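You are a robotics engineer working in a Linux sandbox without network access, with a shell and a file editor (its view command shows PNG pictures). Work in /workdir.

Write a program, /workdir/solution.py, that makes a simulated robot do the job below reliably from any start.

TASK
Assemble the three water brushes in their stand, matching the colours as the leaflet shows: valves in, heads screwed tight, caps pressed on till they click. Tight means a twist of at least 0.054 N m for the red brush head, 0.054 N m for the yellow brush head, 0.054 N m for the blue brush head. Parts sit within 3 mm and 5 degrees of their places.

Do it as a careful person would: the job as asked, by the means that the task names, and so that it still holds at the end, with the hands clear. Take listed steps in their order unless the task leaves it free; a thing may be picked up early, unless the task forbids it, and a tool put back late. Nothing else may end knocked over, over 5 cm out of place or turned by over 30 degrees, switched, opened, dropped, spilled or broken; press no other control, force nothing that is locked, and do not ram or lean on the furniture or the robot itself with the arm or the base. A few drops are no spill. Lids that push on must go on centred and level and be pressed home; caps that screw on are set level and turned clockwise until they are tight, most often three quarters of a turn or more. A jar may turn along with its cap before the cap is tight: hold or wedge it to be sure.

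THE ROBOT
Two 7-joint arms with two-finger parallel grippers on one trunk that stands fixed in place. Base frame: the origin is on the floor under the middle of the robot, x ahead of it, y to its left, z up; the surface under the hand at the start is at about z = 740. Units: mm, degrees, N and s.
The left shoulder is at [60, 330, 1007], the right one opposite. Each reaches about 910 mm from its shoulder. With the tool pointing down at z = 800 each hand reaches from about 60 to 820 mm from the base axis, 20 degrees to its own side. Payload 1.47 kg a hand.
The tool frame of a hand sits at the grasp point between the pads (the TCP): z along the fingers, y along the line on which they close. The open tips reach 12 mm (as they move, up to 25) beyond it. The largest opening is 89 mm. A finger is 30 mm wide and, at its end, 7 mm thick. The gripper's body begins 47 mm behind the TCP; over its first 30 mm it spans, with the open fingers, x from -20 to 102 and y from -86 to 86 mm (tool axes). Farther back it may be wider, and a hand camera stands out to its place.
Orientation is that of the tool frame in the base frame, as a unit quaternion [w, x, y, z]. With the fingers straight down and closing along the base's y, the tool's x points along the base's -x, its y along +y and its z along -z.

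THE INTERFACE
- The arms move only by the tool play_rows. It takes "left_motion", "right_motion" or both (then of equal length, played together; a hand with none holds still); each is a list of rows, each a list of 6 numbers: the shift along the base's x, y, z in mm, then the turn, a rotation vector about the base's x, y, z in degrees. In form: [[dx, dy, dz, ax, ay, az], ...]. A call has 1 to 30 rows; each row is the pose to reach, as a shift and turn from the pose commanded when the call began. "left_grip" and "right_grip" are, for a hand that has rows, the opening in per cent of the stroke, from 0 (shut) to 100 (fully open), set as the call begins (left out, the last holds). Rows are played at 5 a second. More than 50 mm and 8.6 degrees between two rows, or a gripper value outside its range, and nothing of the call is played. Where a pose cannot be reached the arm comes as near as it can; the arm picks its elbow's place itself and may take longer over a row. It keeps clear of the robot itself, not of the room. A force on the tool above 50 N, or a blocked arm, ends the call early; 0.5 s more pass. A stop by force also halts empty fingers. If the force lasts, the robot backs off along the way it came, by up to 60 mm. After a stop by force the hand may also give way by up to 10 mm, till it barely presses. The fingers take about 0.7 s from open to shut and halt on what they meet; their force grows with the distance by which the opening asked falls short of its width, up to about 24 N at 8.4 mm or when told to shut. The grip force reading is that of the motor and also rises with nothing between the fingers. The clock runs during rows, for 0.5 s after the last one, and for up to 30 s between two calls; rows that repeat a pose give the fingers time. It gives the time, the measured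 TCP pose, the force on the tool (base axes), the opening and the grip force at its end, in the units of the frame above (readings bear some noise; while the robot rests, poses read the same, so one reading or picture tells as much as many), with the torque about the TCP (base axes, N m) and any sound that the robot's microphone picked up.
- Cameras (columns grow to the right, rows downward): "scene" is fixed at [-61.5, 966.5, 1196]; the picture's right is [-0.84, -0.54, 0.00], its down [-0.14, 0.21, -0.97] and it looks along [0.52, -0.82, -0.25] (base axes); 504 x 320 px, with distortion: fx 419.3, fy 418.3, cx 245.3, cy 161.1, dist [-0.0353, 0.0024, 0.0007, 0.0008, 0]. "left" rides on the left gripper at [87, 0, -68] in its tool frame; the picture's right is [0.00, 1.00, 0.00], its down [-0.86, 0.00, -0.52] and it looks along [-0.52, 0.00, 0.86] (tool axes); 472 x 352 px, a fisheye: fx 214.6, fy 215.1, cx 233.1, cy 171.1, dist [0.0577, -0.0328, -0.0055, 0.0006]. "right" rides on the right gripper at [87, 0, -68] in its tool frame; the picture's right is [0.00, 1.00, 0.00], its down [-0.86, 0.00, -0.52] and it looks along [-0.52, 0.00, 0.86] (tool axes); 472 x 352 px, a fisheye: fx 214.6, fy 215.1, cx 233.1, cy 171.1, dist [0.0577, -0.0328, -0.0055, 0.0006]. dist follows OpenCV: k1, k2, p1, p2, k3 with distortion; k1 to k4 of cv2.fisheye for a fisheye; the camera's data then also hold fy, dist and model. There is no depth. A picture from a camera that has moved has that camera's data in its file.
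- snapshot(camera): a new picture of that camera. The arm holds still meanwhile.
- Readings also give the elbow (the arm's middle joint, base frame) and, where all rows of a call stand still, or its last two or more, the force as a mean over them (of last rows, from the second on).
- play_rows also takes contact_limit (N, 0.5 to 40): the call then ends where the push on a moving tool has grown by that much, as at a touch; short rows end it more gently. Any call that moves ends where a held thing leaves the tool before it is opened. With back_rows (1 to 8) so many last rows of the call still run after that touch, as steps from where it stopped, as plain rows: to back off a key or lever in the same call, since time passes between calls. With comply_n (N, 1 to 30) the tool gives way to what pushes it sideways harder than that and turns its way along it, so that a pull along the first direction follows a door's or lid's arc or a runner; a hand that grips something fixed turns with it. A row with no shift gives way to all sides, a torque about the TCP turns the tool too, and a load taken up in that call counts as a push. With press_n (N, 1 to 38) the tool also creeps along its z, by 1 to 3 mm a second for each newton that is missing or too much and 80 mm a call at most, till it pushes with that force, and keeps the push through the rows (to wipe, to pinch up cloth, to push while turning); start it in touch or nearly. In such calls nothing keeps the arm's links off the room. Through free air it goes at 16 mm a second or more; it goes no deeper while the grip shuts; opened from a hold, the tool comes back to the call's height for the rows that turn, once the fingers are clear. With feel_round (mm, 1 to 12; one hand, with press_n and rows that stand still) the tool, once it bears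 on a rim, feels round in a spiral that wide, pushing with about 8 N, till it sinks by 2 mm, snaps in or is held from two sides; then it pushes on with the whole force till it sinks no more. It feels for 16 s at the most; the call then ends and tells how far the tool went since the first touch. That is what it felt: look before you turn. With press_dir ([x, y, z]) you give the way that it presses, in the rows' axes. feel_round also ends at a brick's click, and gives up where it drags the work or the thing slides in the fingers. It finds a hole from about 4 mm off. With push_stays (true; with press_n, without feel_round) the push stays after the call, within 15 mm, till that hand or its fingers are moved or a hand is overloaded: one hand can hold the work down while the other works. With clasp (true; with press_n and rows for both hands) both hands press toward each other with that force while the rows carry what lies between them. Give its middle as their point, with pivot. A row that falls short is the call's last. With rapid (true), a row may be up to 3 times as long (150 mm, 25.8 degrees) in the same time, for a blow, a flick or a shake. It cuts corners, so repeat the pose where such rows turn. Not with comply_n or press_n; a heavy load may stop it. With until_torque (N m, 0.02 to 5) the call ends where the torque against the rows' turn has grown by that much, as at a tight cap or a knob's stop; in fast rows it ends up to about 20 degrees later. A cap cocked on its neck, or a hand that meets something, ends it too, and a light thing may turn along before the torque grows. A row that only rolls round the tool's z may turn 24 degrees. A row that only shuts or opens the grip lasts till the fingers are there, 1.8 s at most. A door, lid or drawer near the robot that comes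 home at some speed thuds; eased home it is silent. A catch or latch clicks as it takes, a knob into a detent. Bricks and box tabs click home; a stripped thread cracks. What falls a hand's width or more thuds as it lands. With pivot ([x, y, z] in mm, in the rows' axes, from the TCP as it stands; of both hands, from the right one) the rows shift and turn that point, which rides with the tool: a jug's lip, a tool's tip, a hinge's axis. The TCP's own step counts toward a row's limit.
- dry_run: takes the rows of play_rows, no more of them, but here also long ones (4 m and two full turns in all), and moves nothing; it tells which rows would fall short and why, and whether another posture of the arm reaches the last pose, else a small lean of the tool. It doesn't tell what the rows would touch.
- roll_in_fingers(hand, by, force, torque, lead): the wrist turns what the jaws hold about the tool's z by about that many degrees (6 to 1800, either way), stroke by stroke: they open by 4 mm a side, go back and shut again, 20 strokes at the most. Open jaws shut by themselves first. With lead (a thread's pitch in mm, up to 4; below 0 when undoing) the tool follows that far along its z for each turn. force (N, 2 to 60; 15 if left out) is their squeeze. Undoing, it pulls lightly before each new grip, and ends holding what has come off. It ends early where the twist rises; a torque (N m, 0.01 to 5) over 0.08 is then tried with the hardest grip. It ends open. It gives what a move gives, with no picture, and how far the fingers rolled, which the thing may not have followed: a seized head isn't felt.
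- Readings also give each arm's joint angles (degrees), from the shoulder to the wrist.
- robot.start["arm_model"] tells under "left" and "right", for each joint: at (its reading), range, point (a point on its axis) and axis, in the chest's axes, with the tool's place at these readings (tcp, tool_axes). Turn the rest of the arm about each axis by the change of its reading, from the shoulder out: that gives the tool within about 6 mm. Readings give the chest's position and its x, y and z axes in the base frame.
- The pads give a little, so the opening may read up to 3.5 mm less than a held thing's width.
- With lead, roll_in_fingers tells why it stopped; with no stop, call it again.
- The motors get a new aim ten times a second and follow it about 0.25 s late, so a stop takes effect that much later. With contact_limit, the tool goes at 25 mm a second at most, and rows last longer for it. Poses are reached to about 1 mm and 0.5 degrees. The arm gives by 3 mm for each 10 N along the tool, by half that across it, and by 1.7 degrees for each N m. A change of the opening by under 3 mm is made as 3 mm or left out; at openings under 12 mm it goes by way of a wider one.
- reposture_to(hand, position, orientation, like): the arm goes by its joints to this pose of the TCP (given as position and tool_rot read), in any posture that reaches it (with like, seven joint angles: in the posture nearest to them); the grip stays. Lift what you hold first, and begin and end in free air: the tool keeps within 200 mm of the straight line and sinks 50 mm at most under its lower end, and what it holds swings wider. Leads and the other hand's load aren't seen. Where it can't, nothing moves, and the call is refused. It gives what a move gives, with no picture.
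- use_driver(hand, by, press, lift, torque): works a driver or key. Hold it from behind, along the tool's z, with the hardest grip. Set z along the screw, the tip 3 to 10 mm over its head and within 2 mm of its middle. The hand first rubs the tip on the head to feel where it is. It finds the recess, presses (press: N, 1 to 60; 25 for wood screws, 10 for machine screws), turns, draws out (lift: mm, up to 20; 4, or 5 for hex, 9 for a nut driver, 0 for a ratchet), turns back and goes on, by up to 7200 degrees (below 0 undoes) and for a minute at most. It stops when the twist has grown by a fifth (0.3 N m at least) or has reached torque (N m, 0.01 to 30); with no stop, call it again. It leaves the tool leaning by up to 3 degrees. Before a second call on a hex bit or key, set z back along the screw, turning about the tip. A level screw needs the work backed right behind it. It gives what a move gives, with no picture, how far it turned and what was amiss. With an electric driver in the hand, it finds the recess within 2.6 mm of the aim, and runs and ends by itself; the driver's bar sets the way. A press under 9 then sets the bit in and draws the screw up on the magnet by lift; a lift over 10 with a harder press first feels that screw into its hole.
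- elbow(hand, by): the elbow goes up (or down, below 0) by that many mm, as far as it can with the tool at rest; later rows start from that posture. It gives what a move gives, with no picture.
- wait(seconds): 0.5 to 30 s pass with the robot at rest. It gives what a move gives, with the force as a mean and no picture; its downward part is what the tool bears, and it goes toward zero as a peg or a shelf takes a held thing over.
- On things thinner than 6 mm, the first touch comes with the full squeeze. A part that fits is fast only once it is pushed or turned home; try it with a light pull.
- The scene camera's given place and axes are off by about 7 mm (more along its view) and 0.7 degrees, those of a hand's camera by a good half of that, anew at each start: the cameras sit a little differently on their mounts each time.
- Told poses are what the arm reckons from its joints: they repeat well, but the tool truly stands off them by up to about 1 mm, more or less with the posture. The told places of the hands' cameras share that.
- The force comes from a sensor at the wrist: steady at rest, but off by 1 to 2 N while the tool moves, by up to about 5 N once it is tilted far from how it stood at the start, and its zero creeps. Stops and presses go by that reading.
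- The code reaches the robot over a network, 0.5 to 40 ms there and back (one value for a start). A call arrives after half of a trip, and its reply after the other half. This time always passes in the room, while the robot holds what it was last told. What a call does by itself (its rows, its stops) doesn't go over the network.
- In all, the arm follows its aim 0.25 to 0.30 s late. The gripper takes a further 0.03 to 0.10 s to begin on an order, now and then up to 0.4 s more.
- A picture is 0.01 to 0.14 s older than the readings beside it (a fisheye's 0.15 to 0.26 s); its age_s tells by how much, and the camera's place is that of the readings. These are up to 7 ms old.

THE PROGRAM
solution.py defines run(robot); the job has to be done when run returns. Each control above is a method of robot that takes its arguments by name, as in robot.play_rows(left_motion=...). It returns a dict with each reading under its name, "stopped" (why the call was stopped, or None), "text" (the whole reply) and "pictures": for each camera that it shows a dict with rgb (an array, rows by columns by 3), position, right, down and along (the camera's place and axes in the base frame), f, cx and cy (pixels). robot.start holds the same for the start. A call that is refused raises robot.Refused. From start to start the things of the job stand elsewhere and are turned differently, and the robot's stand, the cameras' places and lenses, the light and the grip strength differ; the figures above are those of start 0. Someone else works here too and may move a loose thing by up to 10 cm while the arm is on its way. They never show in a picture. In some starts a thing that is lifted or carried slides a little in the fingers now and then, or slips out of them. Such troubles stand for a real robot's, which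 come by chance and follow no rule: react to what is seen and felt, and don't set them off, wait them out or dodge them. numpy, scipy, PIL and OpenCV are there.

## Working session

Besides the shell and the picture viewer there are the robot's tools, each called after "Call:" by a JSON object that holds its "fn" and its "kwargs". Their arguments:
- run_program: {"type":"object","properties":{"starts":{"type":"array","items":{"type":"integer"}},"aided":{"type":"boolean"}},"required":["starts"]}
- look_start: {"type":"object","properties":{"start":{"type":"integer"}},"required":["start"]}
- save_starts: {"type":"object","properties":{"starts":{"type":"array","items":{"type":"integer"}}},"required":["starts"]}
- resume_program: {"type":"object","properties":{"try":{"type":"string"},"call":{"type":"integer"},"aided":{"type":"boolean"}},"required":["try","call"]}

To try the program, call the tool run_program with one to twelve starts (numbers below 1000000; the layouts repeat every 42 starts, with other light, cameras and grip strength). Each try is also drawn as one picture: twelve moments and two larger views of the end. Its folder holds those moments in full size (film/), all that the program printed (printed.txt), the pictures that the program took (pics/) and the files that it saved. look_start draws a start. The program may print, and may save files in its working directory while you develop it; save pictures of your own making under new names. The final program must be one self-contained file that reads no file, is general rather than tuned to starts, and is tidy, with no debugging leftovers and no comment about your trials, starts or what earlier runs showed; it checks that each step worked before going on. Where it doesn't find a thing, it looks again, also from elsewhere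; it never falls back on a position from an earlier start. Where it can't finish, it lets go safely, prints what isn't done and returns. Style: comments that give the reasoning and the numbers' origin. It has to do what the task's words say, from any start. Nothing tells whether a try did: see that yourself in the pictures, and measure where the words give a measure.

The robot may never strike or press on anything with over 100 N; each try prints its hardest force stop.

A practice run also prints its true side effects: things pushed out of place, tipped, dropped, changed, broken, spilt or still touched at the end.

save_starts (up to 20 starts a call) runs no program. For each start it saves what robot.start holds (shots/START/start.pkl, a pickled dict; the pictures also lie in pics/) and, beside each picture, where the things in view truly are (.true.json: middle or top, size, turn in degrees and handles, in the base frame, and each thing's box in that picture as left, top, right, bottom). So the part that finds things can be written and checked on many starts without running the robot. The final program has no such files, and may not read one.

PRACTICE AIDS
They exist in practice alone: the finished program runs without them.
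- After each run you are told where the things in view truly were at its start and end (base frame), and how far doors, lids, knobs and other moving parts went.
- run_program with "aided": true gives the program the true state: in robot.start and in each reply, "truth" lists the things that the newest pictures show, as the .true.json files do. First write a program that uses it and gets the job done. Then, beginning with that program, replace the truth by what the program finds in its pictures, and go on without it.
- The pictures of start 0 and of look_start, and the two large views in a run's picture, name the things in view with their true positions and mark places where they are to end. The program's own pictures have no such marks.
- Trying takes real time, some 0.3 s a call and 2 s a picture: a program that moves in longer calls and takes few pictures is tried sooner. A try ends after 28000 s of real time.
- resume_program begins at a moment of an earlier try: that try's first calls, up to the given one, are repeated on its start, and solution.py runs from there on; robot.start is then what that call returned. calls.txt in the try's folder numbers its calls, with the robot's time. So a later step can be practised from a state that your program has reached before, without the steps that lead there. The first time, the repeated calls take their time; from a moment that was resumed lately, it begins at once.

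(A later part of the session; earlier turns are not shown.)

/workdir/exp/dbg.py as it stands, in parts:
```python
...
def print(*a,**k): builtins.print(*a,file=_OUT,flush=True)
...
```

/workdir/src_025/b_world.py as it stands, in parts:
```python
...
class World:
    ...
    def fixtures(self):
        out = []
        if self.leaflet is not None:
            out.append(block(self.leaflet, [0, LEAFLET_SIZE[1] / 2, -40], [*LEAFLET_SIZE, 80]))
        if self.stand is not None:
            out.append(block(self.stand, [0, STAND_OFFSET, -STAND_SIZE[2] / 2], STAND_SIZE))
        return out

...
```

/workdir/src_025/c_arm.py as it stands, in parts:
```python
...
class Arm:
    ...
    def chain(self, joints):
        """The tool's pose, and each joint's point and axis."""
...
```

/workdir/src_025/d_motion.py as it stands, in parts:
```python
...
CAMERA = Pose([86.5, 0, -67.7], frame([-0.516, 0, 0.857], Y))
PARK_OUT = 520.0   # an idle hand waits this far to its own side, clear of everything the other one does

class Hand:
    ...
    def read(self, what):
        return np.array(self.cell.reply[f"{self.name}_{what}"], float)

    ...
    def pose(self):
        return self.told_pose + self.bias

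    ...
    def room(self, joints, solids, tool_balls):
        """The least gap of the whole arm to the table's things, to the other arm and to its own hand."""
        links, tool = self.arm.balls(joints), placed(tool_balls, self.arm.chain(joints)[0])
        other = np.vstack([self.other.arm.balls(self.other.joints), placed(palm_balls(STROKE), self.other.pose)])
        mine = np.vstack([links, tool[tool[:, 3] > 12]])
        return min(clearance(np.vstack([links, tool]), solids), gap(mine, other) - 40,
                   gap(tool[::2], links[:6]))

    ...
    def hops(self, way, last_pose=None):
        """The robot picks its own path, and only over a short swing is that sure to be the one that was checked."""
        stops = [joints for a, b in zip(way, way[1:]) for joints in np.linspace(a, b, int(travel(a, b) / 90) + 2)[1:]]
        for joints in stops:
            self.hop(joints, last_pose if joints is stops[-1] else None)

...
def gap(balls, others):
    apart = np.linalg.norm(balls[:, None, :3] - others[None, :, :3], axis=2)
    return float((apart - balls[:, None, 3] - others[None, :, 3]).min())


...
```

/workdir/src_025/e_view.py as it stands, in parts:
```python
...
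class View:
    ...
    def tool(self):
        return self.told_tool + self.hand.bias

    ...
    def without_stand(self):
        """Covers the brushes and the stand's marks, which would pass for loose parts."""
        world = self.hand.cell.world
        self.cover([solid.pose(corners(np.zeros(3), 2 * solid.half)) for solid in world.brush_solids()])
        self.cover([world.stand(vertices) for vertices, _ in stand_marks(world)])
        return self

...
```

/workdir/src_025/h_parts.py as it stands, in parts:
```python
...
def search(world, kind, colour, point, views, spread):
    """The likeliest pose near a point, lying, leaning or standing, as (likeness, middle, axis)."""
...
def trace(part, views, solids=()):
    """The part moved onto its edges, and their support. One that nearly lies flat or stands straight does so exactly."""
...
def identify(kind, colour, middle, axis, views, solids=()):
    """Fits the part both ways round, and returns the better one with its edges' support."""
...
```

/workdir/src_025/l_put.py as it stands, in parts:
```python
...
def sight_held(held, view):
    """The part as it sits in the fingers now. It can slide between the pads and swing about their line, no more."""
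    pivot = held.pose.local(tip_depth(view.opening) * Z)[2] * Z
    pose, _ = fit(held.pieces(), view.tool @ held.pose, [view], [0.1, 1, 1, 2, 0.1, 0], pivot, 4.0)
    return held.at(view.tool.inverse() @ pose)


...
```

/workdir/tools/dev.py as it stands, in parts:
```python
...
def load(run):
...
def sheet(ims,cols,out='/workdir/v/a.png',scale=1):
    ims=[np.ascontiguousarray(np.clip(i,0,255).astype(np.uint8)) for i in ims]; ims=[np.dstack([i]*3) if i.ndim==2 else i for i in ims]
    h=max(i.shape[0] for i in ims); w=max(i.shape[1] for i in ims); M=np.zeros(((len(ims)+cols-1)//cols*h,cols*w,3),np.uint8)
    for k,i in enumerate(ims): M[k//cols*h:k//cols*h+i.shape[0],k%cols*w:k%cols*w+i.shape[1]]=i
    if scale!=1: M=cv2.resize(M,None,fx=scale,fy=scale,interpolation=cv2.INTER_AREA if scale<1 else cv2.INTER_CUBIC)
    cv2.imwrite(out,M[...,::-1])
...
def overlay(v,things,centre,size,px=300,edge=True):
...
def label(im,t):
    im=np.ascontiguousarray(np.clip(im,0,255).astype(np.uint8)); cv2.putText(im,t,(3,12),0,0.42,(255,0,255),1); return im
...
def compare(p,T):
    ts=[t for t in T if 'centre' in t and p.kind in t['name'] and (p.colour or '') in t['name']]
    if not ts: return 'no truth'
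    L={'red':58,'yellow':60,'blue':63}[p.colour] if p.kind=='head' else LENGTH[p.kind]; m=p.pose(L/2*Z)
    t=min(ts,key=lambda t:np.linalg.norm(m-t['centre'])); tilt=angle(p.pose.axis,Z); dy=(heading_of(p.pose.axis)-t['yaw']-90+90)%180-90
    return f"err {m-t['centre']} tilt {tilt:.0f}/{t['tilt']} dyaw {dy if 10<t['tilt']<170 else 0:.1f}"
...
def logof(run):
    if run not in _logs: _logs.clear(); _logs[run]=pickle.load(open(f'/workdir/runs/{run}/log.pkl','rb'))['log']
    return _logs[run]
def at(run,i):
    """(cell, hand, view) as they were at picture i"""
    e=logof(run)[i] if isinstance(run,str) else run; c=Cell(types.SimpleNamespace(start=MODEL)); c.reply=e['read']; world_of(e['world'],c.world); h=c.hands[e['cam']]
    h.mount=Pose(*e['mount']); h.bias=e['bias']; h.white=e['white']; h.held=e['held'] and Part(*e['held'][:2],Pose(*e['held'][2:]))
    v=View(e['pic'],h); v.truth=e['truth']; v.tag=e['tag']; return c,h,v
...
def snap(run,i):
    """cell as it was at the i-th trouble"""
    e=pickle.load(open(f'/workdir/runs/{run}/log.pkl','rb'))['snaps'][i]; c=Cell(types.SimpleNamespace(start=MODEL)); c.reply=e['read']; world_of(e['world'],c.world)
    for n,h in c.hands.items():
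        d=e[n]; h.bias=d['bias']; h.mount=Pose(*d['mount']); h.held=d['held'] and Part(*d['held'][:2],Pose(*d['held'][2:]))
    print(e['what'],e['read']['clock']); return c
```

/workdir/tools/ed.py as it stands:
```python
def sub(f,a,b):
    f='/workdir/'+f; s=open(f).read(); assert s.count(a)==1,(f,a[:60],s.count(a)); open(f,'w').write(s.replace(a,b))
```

```bash
cd /workdir && export OMP_NUM_THREADS=1 && cat > exp/q11.py <<'E'
exec(open('/workdir/tools/dev.py').read())
c=snap('025_start38',0); h=c.hands['left']
for q in ([132,40,-90,138,93,15,-44],[138,61,-83,135,136,2,-63],[137,60,-85,132,165,-2,-94],[135,63,-84,128,172,-3,-99],[132,77,-71,122,152,-6,-61]):
    t,P,A=h.arm.chain(np.array(q,float)); print(q,'elbow',P[3].round(),'wrist',P[4].round(),'tcp',t.p.round(),t.axis,t.R[:,0])
import collections
rows=[]
for f in sorted(glob.glob('/workdir/runs/02[3-5]_start*/log.pkl')):
    try: H=pickle.load(open(f,'rb')).get('hops',[])
    except Exception: continue
    for n,t0,t1,a,goal,got,depth in H:
        if depth==0:
            hh=c.hands[n]; t,P,A=hh.arm.chain(goal); rows.append((f.split('/')[3],t0,*(P[3]*[1,hh.side,1]),*(P[4]*[1,hh.side,1]),np.abs(goal-got).max(),*goal))
pickle.dump(rows,open('/tmp/hops.pkl','wb'))
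R=np.array([r[1:] for r in rows],float); print(len(R))
o=np.argsort(np.hypot(R[:,1]-60,R[:,2]))[:25]
for i in o: print(rows[i][0],R[i].round())
print('wrist'); o=np.argsort(np.hypot(R[:,4]-60,R[:,5]))[:10]
for i in o: print(rows[i][0],R[i].round())
print('off'); 
for i in np.flatnonzero(R[:,7]>20): print(rows[i][0],R[i].round())
E
python exp/q11.py
```

```text
the left hand was held up on its way 216.9
[132, 40, -90, 138, 93, 15, -44] elbow [ -27.  155. 1231.] wrist [ 273.   60. 1076.] tcp [489.  42. 935.] [ 0.66 -0.25 -0.71] [ 0.7  -0.14  0.7 ]
[138, 61, -83, 135, 136, 2, -63] elbow [ -98.  118. 1143.] wrist [ 208.   -3. 1021.] tcp [453.  20. 944.] [ 0.89 -0.17 -0.43] [ 0.43 -0.06  0.9 ]
[137, 60, -85, 132, 165, -2, -94] elbow [ -92.  117. 1149.] wrist [ 215.  -14. 1040.] tcp [449.  28. 938.] [ 0.91 -0.13 -0.39] [ 0.39 -0.05  0.92]
[135, 63, -84, 128, 172, -3, -99] elbow [ -90.  107. 1135.] wrist [ 218.  -33. 1037.] tcp [452.   7. 936.] [ 0.92 -0.14 -0.36] [ 0.36 -0.04  0.93]
[132, 77, -71, 122, 152, -6, -61] elbow [ -97.   82. 1056.] wrist [195. -62. 925.] tcp [446. -25. 874.] [ 0.93 -0.11 -0.34] [ 0.34 -0.03  0.94]
7600
024_start30 [  80.  113.   80. 1160.  455.   70. 1083.    0.  -90.  -57.  102.  108.   60.   71.   82.]
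023_start17 [ 364.   89.   95. 1188.  370. -110. 1135.    2.   94.   47.  -61.   86.   37.   51.   94.]
024_start18 [ 868.  100.  108. 1201.  193.   49.  868.    1.   84.   39.  -18.  140.   70.  -69.    2.]
023_start14 [1318.   59.  130. 1227.  319.   38. 1010.    1.  104.   37.  -61.  129.  -91.   51. -113.]
023_start14 [1300.   -8.  112. 1198.  256.  100.  967.    1.  120.   46.  -71.  148. -133.   49. -160.]
023_start12 [ 275.  120.  119. 1208.  275.  120.  893.    2.   82.   39.  -36.  144.   23.  -58.   20.]
023_start17 [ 366.  175.   71. 1099.  421. -174. 1045.    1.   73.   64.  -42.   57.  -20.   84.  108.]
023_start14 [1492.  171.   80. 1123.  258. -212.  949.    1.   64.   57.    9.   76.   81.  -61.  -52.]
023_start15 [1303.  155.  100. 1170.  225.  117.  826.    1.   71.   47.  -16.  144.   58.  -85.   14.]
023_start21 [ 277.  179.   77. 1108.  370. -201. 1011.    3.   68.   60.  -17.   60.  -52.   87.  119.]
023_start21 [ 276.  173.   85. 1132.  367. -200. 1066.    3.   69.   55.  -17.   60.  -53.   90.  115.]
023_start12 [1052.  150.  109. 1185.  269. -102.  931.    1.   69.   43.   -6.  106.   72.  -53.  -30.]
024_start21 [ 207.  127.  129. 1217.  287. -108. 1013.    1.   76.   35.  -16.  104.  -57.   81.  138.]
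025_start37 [ 793.  124.  132. 1220.  298.   57.  925.    3.   80.   35.  -32.  134.   22.  -49.   11.]
025_start32 [ 686.  123.  134. 1222.  282. -122. 1041.    1.   76.   34.  -15.  101.  -63.   77.  132.]
023_start22 [ 273.  118.  137. 1226.  224.  136.  891.    3.   80.   33.  -27.  153.   21.  -67.   16.]
023_start14 [1861.  183.   84. 1121.  270.  -87.  827.    0.   63.   57.   -0.  102.   42.  -75.  -14.]
023_start14 [1628.  147.  121. 1200.  296.  147.  883.    2.   75.   41.  -35.  144.   20.  -71.   21.]
023_start17 [ 133.  179.   93. 1142.  376. -163. 1004.    2.   66.   53.  -15.   74.  -50.   91.  129.]
025_start40 [ 838.  155.  118. 1193.  224. -124.  948.    1.   64.   41.    7.  106.  -96.   92.  147.]
025_start32 [ 819.  158.  118. 1191.  322. -154. 1042.    1.   67.   42.   -8.   87.  -66.   80.  127.]
023_start22 [ 207.  126.  141. 1227.  187.   73.  888.    2.   73.   32.   -9.  147.   35.  -66.    3.]
025_start36 [ 458.  181.   99. 1150.  294. -171.  955.    3.   61.   51.    5.   85.  -92.   94.  136.]
025_start37 [ 927.  132.  139. 1224.  297.   55.  926.    0.   76.   34.  -28.  133.   23.  -50.    8.]
023_start14 [ 264.  140.  137. 1219.  263.  179.  893.    2.   76.   36.  -35.  153.   29.  -62.   20.]
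wrist
023_start19 [ 351.   46.  295. 1302.   91.   92. 1019.    1.   41.   -5.   42.  161.  -36.   57.   71.]
023_start24 [1177.  105.  217. 1279.  166.    6. 1004.    1.   65.   14.    7.  140.   82.  -66.  -28.]
023_start24 [1179.  126.  175. 1252.  164.   22.  939.    1.   65.   24.    6.  142.   76.  -69.  -15.]
025_start6 [1562.  126.  166. 1246.  164.   26.  926.    1.   67.   26.    4.  142.   91.  -43.   66.]
023_start15 [ 494.  -44.  297. 1284.   75.  110. 1012.    0.   10.  -22.   76.  164.  -18.   48.   55.]
024_start26 [ 650.  131.  170. 1247.  175.   32.  928.    2.   65.   26.    4.  143.   88.  -42.   69.]
025_start38 [ 446.  142.  138. 1219.  185.  -14.  904.    0.   66.   35.    4.  132.   67.  -66.  -14.]
023_start21 [ 963.  130.  186. 1258.  160.   76.  926.    1.   62.   22.    6.  152.   82.  -44.   74.]
025_start38 [ 208. -120.  112. 1099.  190.   -9.  990.   29.  140.   70.  -81.  135.  148.   -1.  -65.]
024_start18 [ 868.  100.  108. 1201.  193.   49.  868.    1.   84.   39.  -18.  140.   70.  -69.    2.]
off
023_start12 [ 550.  110.  318. 1300.  348.  268. 1047.   22.  -41.   -0.   53.  149.   74.   60.   45.]
023_start14 [1858.  174.  126. 1191.  260.  -26.  886.   28.   61.   42.   -0.  121.   39.  -77.  -11.]
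023_start17 [ 347.  102.  311. 1301.  343.  162. 1094.   33.   70.   -2.  -39.  140.  142.  -33.   61.]
023_start17 [1318.  331.  308. 1127.  511.  295.  825.   93.    5.   56.   -0.  106.  -39.  -76.   12.]
023_start19 [1236.  131.  265. 1288.  342.   25. 1142.   54.   35.    9.   13.  119.  -74.   64.   49.]
023_start19 [1425.   81.  290. 1301.  164.  144.  992.   20.   52.   -1.    9.  166.   54.  -58.   -4.]
023_start21 [1540.  279.  295. 1205.  345.  230.  866.   35.    6.   38.   12.  142.  -29.  -76.   -6.]
023_start21 [1873.  280.  296. 1205.  345.  229.  866.   34.    6.   38.   13.  142.  -29.  -76.   -7.]
023_start23 [1211.   99.  309. 1301.  384.  147. 1175.   22.   38.   -2.   -8.  125.  -23.   34.   46.]
024_start18 [ 858.  259.  455. 1189.  389.  398.  868.  130.  -38.   43.   25.  135.  -79.  -63.    1.]
024_start18 [ 984.   62.  344. 1304.  283.  262. 1044.   30.   31.  -11.  -14.  161.  -40.   13. -125.]
024_start26 [ 810.   95.  302. 1301.  287.  153. 1047.   22.   37.   -1.    1.  150.   98.   13.   64.]
024_start28 [ 507.   91.  297. 1301.  244.  136. 1029.   20.   45.   -1.    1.  155.   43.  -32.   -2.]
025_start36 [1186.  305.  421. 1148.  481.  381.  847.   29.  -24.   52.   18.  115.  -73.  -72.    9.]
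025_start38 [ 208. -120.  112. 1099.  190.   -9.  990.   29.  140.   70.  -81.  135.  148.   -1.  -65.]
025_start38 [ 213.  -96.   81. 1056.  197.  -63.  925.   38.  132.   77.  -71.  122.  152.   -6.  -61.]
025_start38 [ 217.  -96.   81. 1056.  197.  -63.  925.   38.  132.   77.  -71.  122.  152.   -6.  -61.]
025_start38 [ 219.  -96.   81. 1056.  197.  -63.  925.   38.  132.   77.  -71.  122.  152.   -6.  -61.]
```

```bash
cd /workdir && python - <<'E'
exec(open('tools/ed.py').read())
sub('src/d_motion.py','''        """The least gap of the whole arm to the table's things, to the other arm and to its own hand."""''','''        """The least gap of the whole arm to the table's things, to the other arm, to its own hand and to the trunk."""''')
sub('src/d_motion.py','''                   gap(tool[::2], links[:6]))''','''                   gap(tool[::2], links[:6]), gap(links[:-1], TRUNK))''')
sub('src/d_motion.py','''PARK_OUT = 520.0''','''TRUNK = np.array([[-50.0, 0, 1007, 100]])   # a ball round its top, which a forearm that comes from behind would meet
PARK_OUT = 520.0''')
E
for a in "6 480 540" "26 495 580" "32 370 430" "27 365 385" "36 370 390"; do set -- $a; echo "== $1"; awk -v a=$2 -v b=$3 '{if(match($0,/t=[0-9.]+/)) t=substr($0,RSTART+2,RLENGTH-2)+0; if(t>=a&&t<=b) print}' runs/025_start$1/trace.txt | grep -v "survey\|^ \[\|sight_brush\|  brush\|touch press" | cut -c1-330; done
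```

```text
== 6
  pic 48 examine t=482.8
   examined valve [829.6 347.9 753.3] [-0. -0.  1.] err [0.6 0.9 0.3] tilt 0/0
PICK valve left t=488.8 pitch 35 side 1 tip [-9. 15.] open 20.4 merit 1.08 tilt 35
  pic 49 pick t=498.0
     come_down fit 0.84 [829.4 347.7 740.3]
  snap 8 t=507.3 the valve isn't between the fingers
the valve isn't between the fingers
STOCK 536.5 stand [677.  44. 776.] boards 2 clutter 1 ['red cap [ 732. -120.  759.]', 'blue head [ 720. -172.  759.]', 'yellow head [ 651. -131.  760.]', 'red head [ 683. -264.  759.]', 'blue cap [ 918. -197.  748.]', 'valve [892. 350. 745.]', 'yellow cap [ 667. -211.  759.]']
EXAMINE valve left t=536.5 [892. 350. 745.]
== 26
  pic 50 examine t=498.2
  pic 51 examine t=501.9
  snap 0 t=501.9 the red head isn't where it seemed to be
the red head isn't where it seemed to be
STOCK 529.0 stand [558.   1. 776.] boards 2 clutter 1 ['blue head [ 762. -206.  750.]', 'blue cap [ 540. -308.  759.]', 'red cap [ 562. -128.  759.]', 'yellow head [ 622. -385.  749.]', 'yellow cap [ 726. -152.  758.]', 'red head [ 613. -273.  758.]']
EXAMINE blue head right t=529.0 [ 762. -206.  750.]
  pic 58 examine t=548.1
  pic 59 examine t=553.1
   examined blue head [ 762.1 -206.5  750.1] [-0.21 -0.98  0.  ] err [-0.7  0.7  1.1] tilt 90/90
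PICK blue head right t=553.1 pitch 70 side 1 tip [-2.25 12.  ] open 29.0 merit 1.28 tilt 20
  pic 60 pick t=561.2
     come_down fit 0.74 [ 765.1 -193.8  749.6]
  snap 1 t=569.4 the blue head isn't between the fingers
the blue head isn't between the fingers
== 32
EXAMINE valve left t=370.6 [574. 288. 753.]
  pic 38 examine t=376.3
  pic 39 examine t=379.9
   examined valve [574.5 287.5 753.3] [ 0. -0.  1.] err [-0.5  0.5  0.3] tilt 0/0
PICK valve left t=379.9 pitch 0 side 1 tip [ 0. 11.] open 20.4 merit 1.07 tilt 0
  pic 40 pick t=388.3
     come_down fit 0.99 [574.4 287.4 740.3]
     touch come_down lim 3 at [574.6 287.4 778.2] short [ 0.1 -0.1  1.9] F [0.2 0.9 0.4] w 20.0
  snap 2 t=395.5 the fingers met something on their way down to the valve
the fingers met something on their way down to the valve
EXAMINE valve left t=395.5 [575. 288. 753.]
  pic 41 examine t=401.1
  pic 42 examine t=404.2
   examined valve [574.6 287.6 753.3] [ 0. -0.  1.] err [-0.4  0.6  0.3] tilt 0/0
PICK valve left t=404.2 pitch 0 side 1 tip [ 0. 11.] open 20.4 merit 1.08 tilt 0
  pic 43 pick t=412.7
     come_down fit 0.93 [574.8 287.3 740.1]
   picked w 11.6
PUT valve yellow t=421.9
  pic 44 put t=425.4
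     held 1.00 [-0.  -0.1 -0.1] 0.2 err [-0.5  0.1  0.2] tilt 0/0
== 27
EXAMINE valve left t=366.7 [672. 178. 763.]
  pic 38 examine t=372.1
  pic 39 examine t=375.5
  snap 0 t=375.5 the valve isn't where it seemed to be
the valve isn't where it seemed to be
== 36
EXAMINE valve left t=372.3 [698. 162. 762.]
  pic 38 examine t=377.4
  pic 39 examine t=381.8
  snap 0 t=381.8 the valve isn't where it seemed to be
the valve isn't where it seemed to be
```

```bash
cd /workdir && export OMP_NUM_THREADS=1 && grep -A1 -n "STOCK" runs/025_start26/trace.txt | cut -c1-420; cat > exp/q12.py <<'E'
exec(open('/workdir/tools/dev.py').read())
ims=[]
for run,i,p,kind,col in (('025_start27',38,[672,178,761],'valve',None),('025_start36',38,[698,162,761],'valve',None),('025_start6',47,[829.6,348,753],'valve',None),('025_start26',50,None,'head','red')):
    c,h,v0=at(run,i); c1,h1,v1=at(run,i+1); V=[v0.without_stand(),v1.without_stand()]; w=c.world
    p=np.array(p,float) if p else [q for q in w.loose if str(q)=='red head'][0].middle
    sc,m,a=search(w,kind,col,p,V,12); seen,sup=identify(kind,col,m,a,V,w.fixtures()); print(run,p,round(sc,2),m,a,round(sup,2),seen.middle,seen.pose.axis,compare(seen,v1.truth))
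    ims+=[label(overlay(v,[seen],p,70 if kind=='valve' else 150,300),run) for v in V]
c,h,v=at('025_start6',49); ims.append(overlay(v,[q for q in c.world.loose if q.kind=='valve'],np.array([829.6,348,753]),120,300))
c,h,v=at('025_start26',60); ims.append(overlay(v,[q for q in c.world.loose if str(q)=='blue head'],np.array([762,-206,750]),150,300))
sheet(ims,4)
E
python exp/q12.py
```

```text
17:STOCK 79.1 stand [557.   1. 776.] boards 2 clutter 1 ['blue barrel [598. 284. 769.]', 'red head [ 612. -274.  758.]', 'blue head [ 762. -206.  749.]', 'red cap [ 562. -127.  759.]', 'blue cap [ 540. -308.  759.]', 'yellow head [ 621. -385.  749.]', 'yellow barrel [619. 343. 769.]', 'red barrel [578. 226. 768.]', 'valve [528. 308. 752.]', 'valve [645. 179. 763.]', 'valve [687. 294. 763.]', 'yellow cap [ 725. -153. 
18-EXAMINE yellow barrel left t=110.9 [619. 343. 769.]
--
185:STOCK 529.0 stand [558.   1. 776.] boards 2 clutter 1 ['blue head [ 762. -206.  750.]', 'blue cap [ 540. -308.  759.]', 'red cap [ 562. -128.  759.]', 'yellow head [ 622. -385.  749.]', 'yellow cap [ 726. -152.  758.]', 'red head [ 613. -273.  758.]']
186-EXAMINE blue head right t=529.0 [ 762. -206.  750.]
--
209:STOCK 640.5 stand [558.   1. 776.] boards 2 clutter 1 ['blue head [ 829. -222.  748.]', 'blue cap [ 540. -308.  757.]', 'red cap [ 562. -127.  758.]', 'yellow head [ 621. -385.  749.]', 'yellow cap [ 725. -152.  759.]', 'red head [ 612. -274.  758.]']
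210-EXAMINE yellow head right t=640.5 [ 621. -385.  749.]
025_start27 [672. 178. 761.] 0.47 [690.99 165.72 744.83] [-0.93 -0.37  0.01] 0.24 [689.7  166.35 746.89] [-0.98 -0.21  0.  ] err [ -9.34 -92.23  -8.11] tilt 90/90 dyaw -58.1
025_start36 [698. 162. 761.] 0.0 [702. 150. 761.] [-0.5   0.87  0.  ] 0.21 [702.32 152.34 761.45] [-0.26  0.97 -0.  ] err [ 44.83 -74.59   6.45] tilt 90/90 dyaw -18.2
025_start6 [829.6 348.  753. ] 0.87 [829.62 348.95 754.33] [-0.    0.01  1.  ] 0.95 [829.57 347.92 753.33] [-0. -0.  1.] err [0.57 0.92 0.33] tilt 0/0 dyaw 0.0
025_start26 [ 612.44 -273.69  758.33] 0.7 [ 608.2  -268.74  758.26] [0.24 0.97 0.  ] 0.15 [ 609.87 -267.63  756.64] [0.29 0.96 0.  ] err [-12.62  28.46  -1.36] tilt 90/90 dyaw -81.6
```

View /workdir/v/a.png

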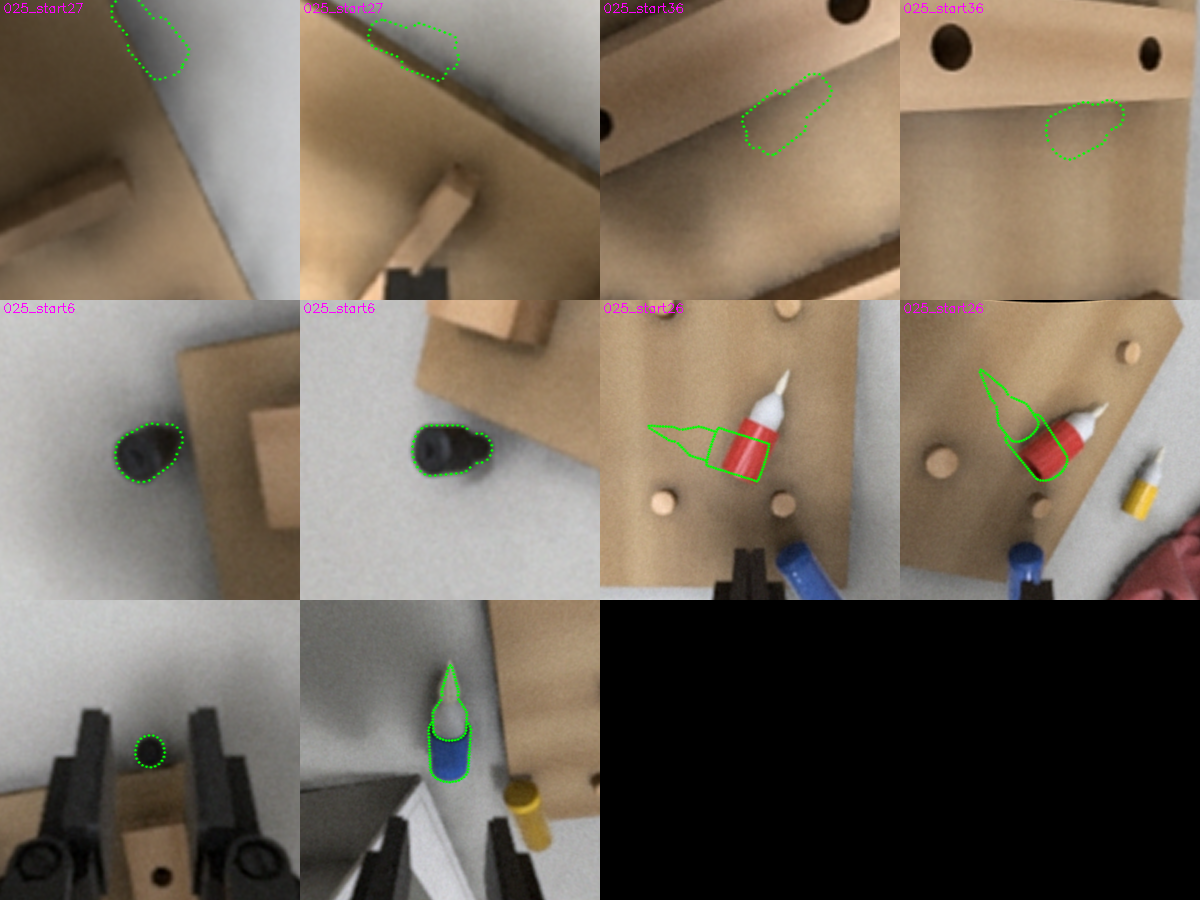

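```bash
cd /workdir && awk '{t=$2+0} /./' runs/025_start26/calls.txt | head -3 | cut -c1-200; grep -n -E " 5(6[0-9]|70)\.[0-9]" runs/025_start26/calls.txt | cut -c1-200; grep -n -E " (49[7-9]|50[0-8])\.[0-9]" runs/025_start6/calls.txt | cut -c1-200; ls runs/025_start26 runs/025_start26/pics | head -20
```

```text
1 1.9 s reposture_to
2 3.8 s reposture_to
3 5.2 s play_rows
340:340 560.2 s reposture_to
341:341 561.2 s wait
342:342 561.2 s snapshot
343:343 563.3 s play_rows
344:344 565.9 s play_rows
345:345 567.1 s play_rows
346:346 568.4 s play_rows
347:347 569.4 s play_rows
291:291 497.0 s reposture_to
292:292 498.0 s wait
293:293 498.1 s snapshot
294:294 499.3 s play_rows
295:295 504.0 s play_rows
296:296 505.0 s play_rows
297:297 506.4 s play_rows
298:298 507.3 s play_rows
299:299 508.1 s play_rows
runs/025_start26:
calls.txt
film
film.png
log.pkl
pics
printed.txt
solution.py
trace.txt

runs/025_start26/pics:
000_left.json
000_left.png
000_right.json
000_right.png
000_scene.json
000_scene.png
009_left.json
009_left.png
012_left.json
```

```bash
cd /workdir && grep -h "examined blue head" runs/025_start26/trace.txt | cut -c1-200 | tail -3;  grep -h "examined valve" runs/025_start27/trace.txt runs/025_start36/trace.txt runs/025_start6/trace.txt | cut -c1-120; grep -c "isn't between\|isn't where it seemed\|has moved" runs/02[3-5]*/trace.txt | tr '\n' ' ' | sed 's/runs\///g; s/\/trace.txt//g'
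```

```text
   examined blue head [ 762.1 -206.5  750.1] [-0.21 -0.98  0.  ] err [-0.7  0.7  1.1] tilt 90/90
   examined blue head [ 828.7 -222.1  750.2] [ 0.4  -0.92 -0.  ] err [-1.   0.2  0.2] tilt 90/90
   examined valve [711.4 190.6 762.4] [-0.  0.  1.] err [0.4 0.6 0.4] tilt 0/0
   examined valve [701.1 258.  755.5] [-0.33 -0.95 -0.  ] err [0.8 0.9 0.5] tilt 90/90
   examined valve [772.8 295.7 761.9] [ 0. -0.  1.] err [-0.2 -0.3 -0.1] tilt 0/0
   examined valve [637.6 287.6 761.8] [-0. -0.  1.] err [-0.4  0.6 -0.2] tilt 0/0
   examined valve [658.8 224.  755.4] [ 0.56 -0.83 -0.  ] err [-0.3  0.6  0.4] tilt 90/90
   examined valve [767.  266.7 745.6] [-1.   -0.05 -0.  ] err [-0.   0.8 -0.4] tilt 90/90
   examined valve [420.4 200.  746.1] [-1.  0.  0.] err [ 0.4 -0.   0.1] tilt 90/90
   examined valve [775.9 357.4 762. ] [-0. -0.  1.] err [0.9 0.4 0. ] tilt 0/0
   examined valve [736.4 191.6 762.1] [-0.  0.  1.] err [0.4 0.6 0.1] tilt 0/0
   examined valve [829.6 347.9 753.3] [-0. -0.  1.] err [0.6 0.9 0.3] tilt 0/0
   examined valve [891.5 350.6 746.4] [-1.  0. -0.] err [0.5 0.6 0.4] tilt 90/90
   examined valve [419.9 200.  745.5] [-1. -0. -0.] err [ 0.9  0.1 -0.5] tilt 90/90
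023_start12:2 023_start14:18 023_start15:8 023_start17:2 023_start19:8 023_start20:4 023_start21:4 023_start22:0 023_start23:4 023_start24:6 023_start39:2 023_start9:0 024_start15:0 024_start18:2 024_start21:0 024_start23:0 024_start25:2 024_start26:8 024_start27:0 024_start28:0 024_start29:16 024_start30:0 024_start31:0 024_start9:4 025_start26:4 025_start27:2 025_start29:0 025_start32:0 025_start33:0 025_start34:0 025_start36:2 025_start37:0 025_start38:0 025_start40:0 025_start6:2 025_start9:0 
```

```bash
cd /workdir && cat > exp/q13.py <<'E'
import glob,re,numpy as np
for f in sorted(glob.glob('/workdir/runs/02*_start*/trace.txt')):
    put=''
    for l in open(f):
        if 'PUT' in l: put=l[l.index('PUT'):].strip()
        m=re.search(r'held ([\d.]+) \[([^\]]*)\] ([\d.]+) err \[([^\]]*)\] tilt (\d+)/(\d+)',l)
        if m:
            d=np.array(m.group(2).split(),float); e=np.array(m.group(4).split(),float)
            if (np.abs(d).max()>2.2 or float(m.group(3))>3 or np.abs(e).max()>2.6 and 'valve' not in put or abs(int(m.group(5))-int(m.group(6)))>3) and np.abs(e).max()<40: print(f.split('/')[3],put,l.strip())
E
python exp/q13.py | cut -c1-150 | head -50; grep -h "left the tool" runs/02*/trace.txt | wc -l;  grep -l "left the tool" runs/0*/trace.txt | tr '\n' ' '
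```

```text
020_start0 PUT yellow barrel yellow t=365.6 held 0.12 [-0. -0.  0.] 0.1 err [4.  3.  1.6] tilt 0/0
020_start1 PUT valve blue t=611.6 held 0.44 [ 0.  -0.8  0.5] 0.6 err [-2.9  1.4 -0.9] tilt 1/45
020_start1 PUT valve blue t=611.6 held 0.45 [ 0.  -0.2  0.1] 0.2 err [-3.3  1.3 -0.1] tilt 0/44
020_start3 PUT valve yellow t=382.7 held 0.32 [ 0.  -1.   0.3] 1.0 err [-2.2  2.4 -1.6] tilt 1/52
020_start3 PUT valve yellow t=382.7 held 0.62 [ 0.  -0.2  0.1] 0.1 err [-2.7  1.5 -2.2] tilt 0/51
020_start3 PUT yellow cap yellow t=1647.3 held 0.45 [-0.  -0.2  0.2] 0.3 err [-3.8 -0.9  0. ] tilt 0/10
020_start3 PUT yellow cap yellow t=1647.3 held 0.48 [-0.   0.2 -0.1] 0.2 err [-3.7 -0.3  0.2] tilt 0/11
020_start4 PUT yellow cap yellow t=1163.5 held 0.51 [-0.  -1.3  1. ] 1.3 err [1.7 1.9 0.1] tilt 1/10
020_start4 PUT yellow cap yellow t=1163.5 held 0.50 [-0.  -0.1  0.1] 0.2 err [1.9 1.9 0.7] tilt 0/8
021_start12 PUT yellow barrel yellow t=180.3 held 0.35 [-0.   0.1 -0.6] 1.6 err [-3.1  1.  -0.1] tilt 1/3
021_start12 PUT yellow barrel yellow t=180.3 held 0.30 [-0.  -0.2  0. ] 0.2 err [-2.7  0.6  0.1] tilt 0/2
021_start12 PUT yellow barrel yellow t=225.2 held 0.30 [0.  0.1 0.1] 0.1 err [-2.8  0.7 -0.1] tilt 0/2
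021_start12 PUT yellow barrel yellow t=225.2 held 0.33 [-0.  -0.1 -0.1] 0.2 err [-2.8  0.7 -0.1] tilt 0/2
021_start12 PUT yellow barrel yellow t=444.1 held 0.47 [-0.   0.3 -2.2] 2.9 err [ 2.7 -1.  -2.3] tilt 3/0
021_start12 PUT yellow barrel yellow t=444.1 held 0.65 [-0.  -0.1 -0.2] 0.7 err [ 2.7 -0.7 -2.4] tilt 1/3
021_start12 PUT yellow barrel yellow t=489.8 held 0.57 [-0.  -0.3  0.6] 0.4 err [ 2.7 -1.2 -2.4] tilt 0/3
021_start12 PUT yellow barrel yellow t=489.8 held 0.64 [-0.   0.  -0.4] 0.9 err [ 3.3 -1.3 -2.6] tilt 1/3
021_start12 PUT yellow barrel yellow t=527.2 held 0.58 [-0.  -0.2  0.5] 0.3 err [ 3.4 -1.4 -1.7] tilt 0/4
021_start12 PUT yellow barrel yellow t=527.2 held 0.70 [-0.  -0.3 -0.3] 1.3 err [ 3.1 -1.4 -2.6] tilt 1/4
021_start35 PUT red cap red t=1278.9 held 0.46 [-0.   0.3 -0.4] 0.5 err [ 1.7 -0.2 -1.9] tilt 0/6
021_start35 PUT red cap red t=1278.9 held 0.47 [-0.  -0.  -0.2] 0.1 err [ 2.3 -0.5 -1.8] tilt 0/6
021_start7 PUT red head red t=586.4 held 0.36 [ 0.    0.3  -0.25] 0.4 err [ 0.2  0.  -0.9] tilt 0/6
021_start7 PUT red head red t=586.4 held 0.38 [-0.    0.1  -0.15] 0.2 err [ 0.7  0.1 -1.2] tilt 0/5
023_start12 PUT red barrel red t=193.0 held 0.45 [-0.  -0.6  0.3] 1.8 err [-3.8  1.1  1.1] tilt 2/0
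023_start12 PUT red barrel red t=193.0 held 0.50 [-0.  -0.1 -0.3] 0.1 err [-3.2  1.8  1. ] tilt 0/2
023_start20 PUT red head red t=854.8 held 0.56 [ 0.   -0.8  -0.15] 3.2 err [-1.7  0.8  0.9] tilt 3/0
023_start21 PUT valve yellow t=399.7 held 0.65 [-0.  -1.1  0.3] 1.0 err [-2.2  2.  -1.2] tilt 1/49
023_start21 PUT valve yellow t=399.7 held 0.76 [-0.  -0.2  0.1] 0.3 err [-2.5  2.5 -1. ] tilt 0/48
023_start39 PUT blue head blue t=551.4 held 0.37 [-0.    0.1  -0.05] 0.1 err [-0.1 -0.7  0.2] tilt 0/4
024_start15 PUT blue head blue t=574.6 held 0.58 [ 0.    0.1  -0.15] 0.4 err [ 1.4 -1.  -0.4] tilt 0/4
024_start26 PUT blue barrel blue t=239.1 held 0.15 [-0.   0.3 -0.4] 0.9 err [ 2.5 -1.7  1.7] tilt 1/9
024_start26 PUT blue barrel blue t=239.1 held 0.38 [-0.   1.1 -0.4] 0.9 err [ 2.1 -1.2  1.5] tilt 1/10
024_start26 PUT blue barrel blue t=298.6 held 0.16 [-0.   0.1  0. ] 0.2 err [ 2.2 -1.5  1.6] tilt 0/9
024_start26 PUT blue barrel blue t=298.6 held 0.37 [-0.   0.6 -0.2] 0.5 err [ 1.3 -0.9  2. ] tilt 1/9
024_start26 PUT blue barrel blue t=349.6 held 0.17 [-0.  -0.1  0.2] 0.5 err [ 1.7 -0.4  1.7] tilt 1/9
024_start26 PUT blue barrel blue t=349.6 held 0.35 [-0.  -0.1 -0.1] 0.7 err [ 1.2 -0.4  1.8] tilt 1/8
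025_start33 PUT blue head blue t=527.5 held 0.41 [-0.    0.1  -0.05] 0.1 err [ 1.2  0.6 -0.8] tilt 0/4
025_start33 PUT yellow head yellow t=790.3 held 0.15 [-0.   -0.2   0.05] 0.3 err [-5.9 -2.2  0.2] tilt 0/5
025_start33 PUT yellow head yellow t=790.3 held 0.18 [-0.   -0.2   0.15] 0.5 err [-6.1 -2.2  0.2] tilt 1/4
025_start37 PUT blue cap blue t=995.3 held 0.48 [ 0.   1.1 -0.7] 1.1 err [-0.3 -0.8 -0.1] tilt 1/5
025_start37 PUT blue cap blue t=995.3 held 0.48 [0. 0. 0.] 0.1 err [-0.2 -0.6 -0.7] tilt 0/4
025_start6 PUT red head red t=857.8 held 0.37 [-0.    0.1  -0.05] 0.2 err [ 0.4  0.8 -0.2] tilt 0/6
025_start6 PUT red head red t=857.8 held 0.53 [-0.    0.1  -0.15] 0.5 err [-0.2  0.3 -0.4] tilt 1/6
7
runs/021_start35/trace.txt runs/021_start8/trace.txt runs/023_start19/trace.txt runs/024_start18/trace.txt runs/024_start29/trace.txt 
```

```bash
cd /workdir && export OMP_NUM_THREADS=1 && grep -n -B6 -A22 "PUT yellow head" runs/025_start33/trace.txt | cut -c1-220 | sed 's/^\([0-9]*\)-.*\(EXAMINE\)/\1 \2/'; grep "held" runs/025_start33/trace.txt | cut -c1-100
```

```text
227-  pic 63 examine t=771.4
228-   examined yellow head [ 710.4 -248.9  759.4] [-0.72 -0.7  -0.  ] err [ 0.4 -0.5  0.4] tilt 90/90
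229-PICK yellow head right t=771.4 pitch 70 side 1 tip [-3. 12.] open 29.0 merit 1.26 tilt 20
230-  pic 64 pick t=781.9
231-     come_down fit 0.91 [ 719.9 -239.8  759.1]
232-   picked w 18.7
233:PUT yellow head yellow t=790.3
234-  pic 65 put t=800.3
235-     held 0.15 [-0.   -0.2   0.05] 0.3 err [-5.9 -2.2  0.2] tilt 0/5
236-     sight_brush fit 1.00 [574.7 -10.4 776. ]
237-     brush 0.91 [574.5 -10.2 850. ]
238-  pic 66 put t=806.5
239-     held 0.18 [-0.   -0.2   0.15] 0.5 err [-6.1 -2.2  0.2] tilt 1/4
240-     sight_brush fit 0.99 [574.5 -10.5 776. ]
241-     brush 0.79 [574.2 -10.3 850. ]
242-   home [554.3 -15.7 863.7]
243-     touch feel_in lim 3 at [554.2 -16.  879.6] short [-0.1 -0.3 21. ] F [-0.9  0.7  0.8] w 18.7
244-     touch feel_in lim 3 at [553.  -15.6 879.4] short [ 0.1  0.5 20.8] F [-0.9  0.4  0.8] w 18.7
245-     touch feel_in lim 3 at [556.1 -15.4 881.5] short [ 0.3 -0.1 22.9] F [-0.9  0.6  0.3] w 18.7
246-     touch feel_in lim 3 at [552.2 -16.7 869.9] short [ 0.7 -0.2 11.3] F [-0.8  0.4  0.9] w 18.7
247-     touch feel_in lim 6 at [552.1 -16.6 869.9] short [ 0.6 -0.1  8.3] F [-1.   0.6  1.4] w 18.7
248-   in True
249-SCREW yellow t=826.4
250-  pic 67 get_over t=839.8
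251-     sight_brush fit 0.98 [574.5  -9.9 776. ]
252-     brush 0.64 [574.1 -10.1 850. ]
253-   over right [574.5  -9.9 872.6] lean 0 [('valve', [574.0, -10.0, 851.0], 0), ('barrel', [574.0, -10.0, 799.0], 0), ('head', [574.0, -10.0, 874.0], 0)]
254 EXAMINE blue cap right t=908.6 [ 721. -200.  758.]
255-  pic 68 examine t=916.3
     held 0.21 [-0.   0.2 -0.1] 0.4 err [ 1.1  1.6 -1.1] tilt 1/0
     held 0.33 [-0.   0.1  0. ] 0.2 err [ 0.6  2.4 -0.3] tilt 0/1
     held 0.21 [-0.   0.4 -0.3] 0.4 err [ 0.7  2.2 -0.5] tilt 0/0
     held 0.42 [-0.  -0.1 -0.1] 0.1 err [ 1.4  2.3 -1.1] tilt 0/0
     held 0.12 [-0.   0.5 -0.5] 1.8 err [1.3 2.2 1.5] tilt 2/0
     held 0.17 [-0.   0.1  0. ] 0.3 err [0.8 2.  1.2] tilt 1/1
     held 0.83 [-0.  -0.3 -0.4] 0.2 err [-0.5 -0.1 -0.5] tilt 0/1
     held 0.97 [-0.  -0.1 -0.2] 0.0 err [ 0.5 -0.1 -0. ] tilt 0/1
     held 0.87 [-0.   0.2 -0.3] 0.1 err [ 1.2  2.6 -0.3] tilt 0/1
     held 0.83 [-0. -0.  0.] 0.0 err [ 0.8  2.2 -0.8] tilt 0/1
     held 1.00 [-0.  -0.2 -0.4] 0.4 err [ 0.5 -0.2  0.3] tilt 0/1
     held 1.00 [-0.   0.1 -0.1] 0.3 err [ 0.3 -0.3 -0.4] tilt 0/1
     held 0.41 [-0.    0.1  -0.05] 0.1 err [ 1.2  0.6 -0.8] tilt 0/4
     held 0.40 [-0.   -0.3   0.05] 1.0 err [ 1.5  0.  -0.4] tilt 1/4
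     held 0.55 [-0.    0.2  -0.15] 0.2 err [ 0.1 -0.4  0.3] tilt 0/0
     held 0.45 [-0.    0.   -0.05] 0.4 err [ 0.3 -0.4  0.8] tilt 1/0
     held 0.15 [-0.   -0.2   0.05] 0.3 err [-5.9 -2.2  0.2] tilt 0/5
     held 0.18 [-0.   -0.2   0.15] 0.5 err [-6.1 -2.2  0.2] tilt 1/4
     held 0.66 [-0.   0.5 -0.3] 0.7 err [ 0.1  0.1 -0. ] tilt 1/0
     held 0.70 [-0.  -0.1  0.1] 0.2 err [0.2 0.3 0.3] tilt 0/0
     held 0.41 [-0. -0.  0.] 0.0 err [ 0.4 -0.3  0.9] tilt 0/0
     held 0.49 [-0.  -0.1  0. ] 0.1 err [ 0.2 -0.   0.8] tilt 0/0
     held 0.74 [-0.   0.4 -0.3] 0.2 err [ 0.2 -0.5 -0. ] tilt 0/1
     held 0.81 [-0.  0.  0.] 0.2 err [ 0.9 -0.  -0.1] tilt 0/1
```

```bash
cd /workdir && export OMP_NUM_THREADS=1 && cat > exp/q14.py <<'E'
exec(open('/workdir/tools/dev.py').read())
ims=[]
def find(run,key):
    t=float(key); return [i for i,e in enumerate(logof(run)) if e['held'] and e['read']['clock']>t][0]
for a in sys.argv[1:]:
    run,t=a.split(':'); i=find(run,t); c,h,v=at(run,i); h.held=sight_held(h.held,v); P=h.held.at(v.tool@h.held.pose)
    ims.append(label(overlay(v,[P],P.middle,110,300),f'{run} {i} '+compare(P,v.truth)[:26]))
sheet(ims,4)
E
python exp/q14.py 025_start33:790 025_start33:527 025_start33:110 025_start6:857 025_start37:995 021_start35:1278 021_start7:586 020_start4:1163
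```

```text
(no output)
```

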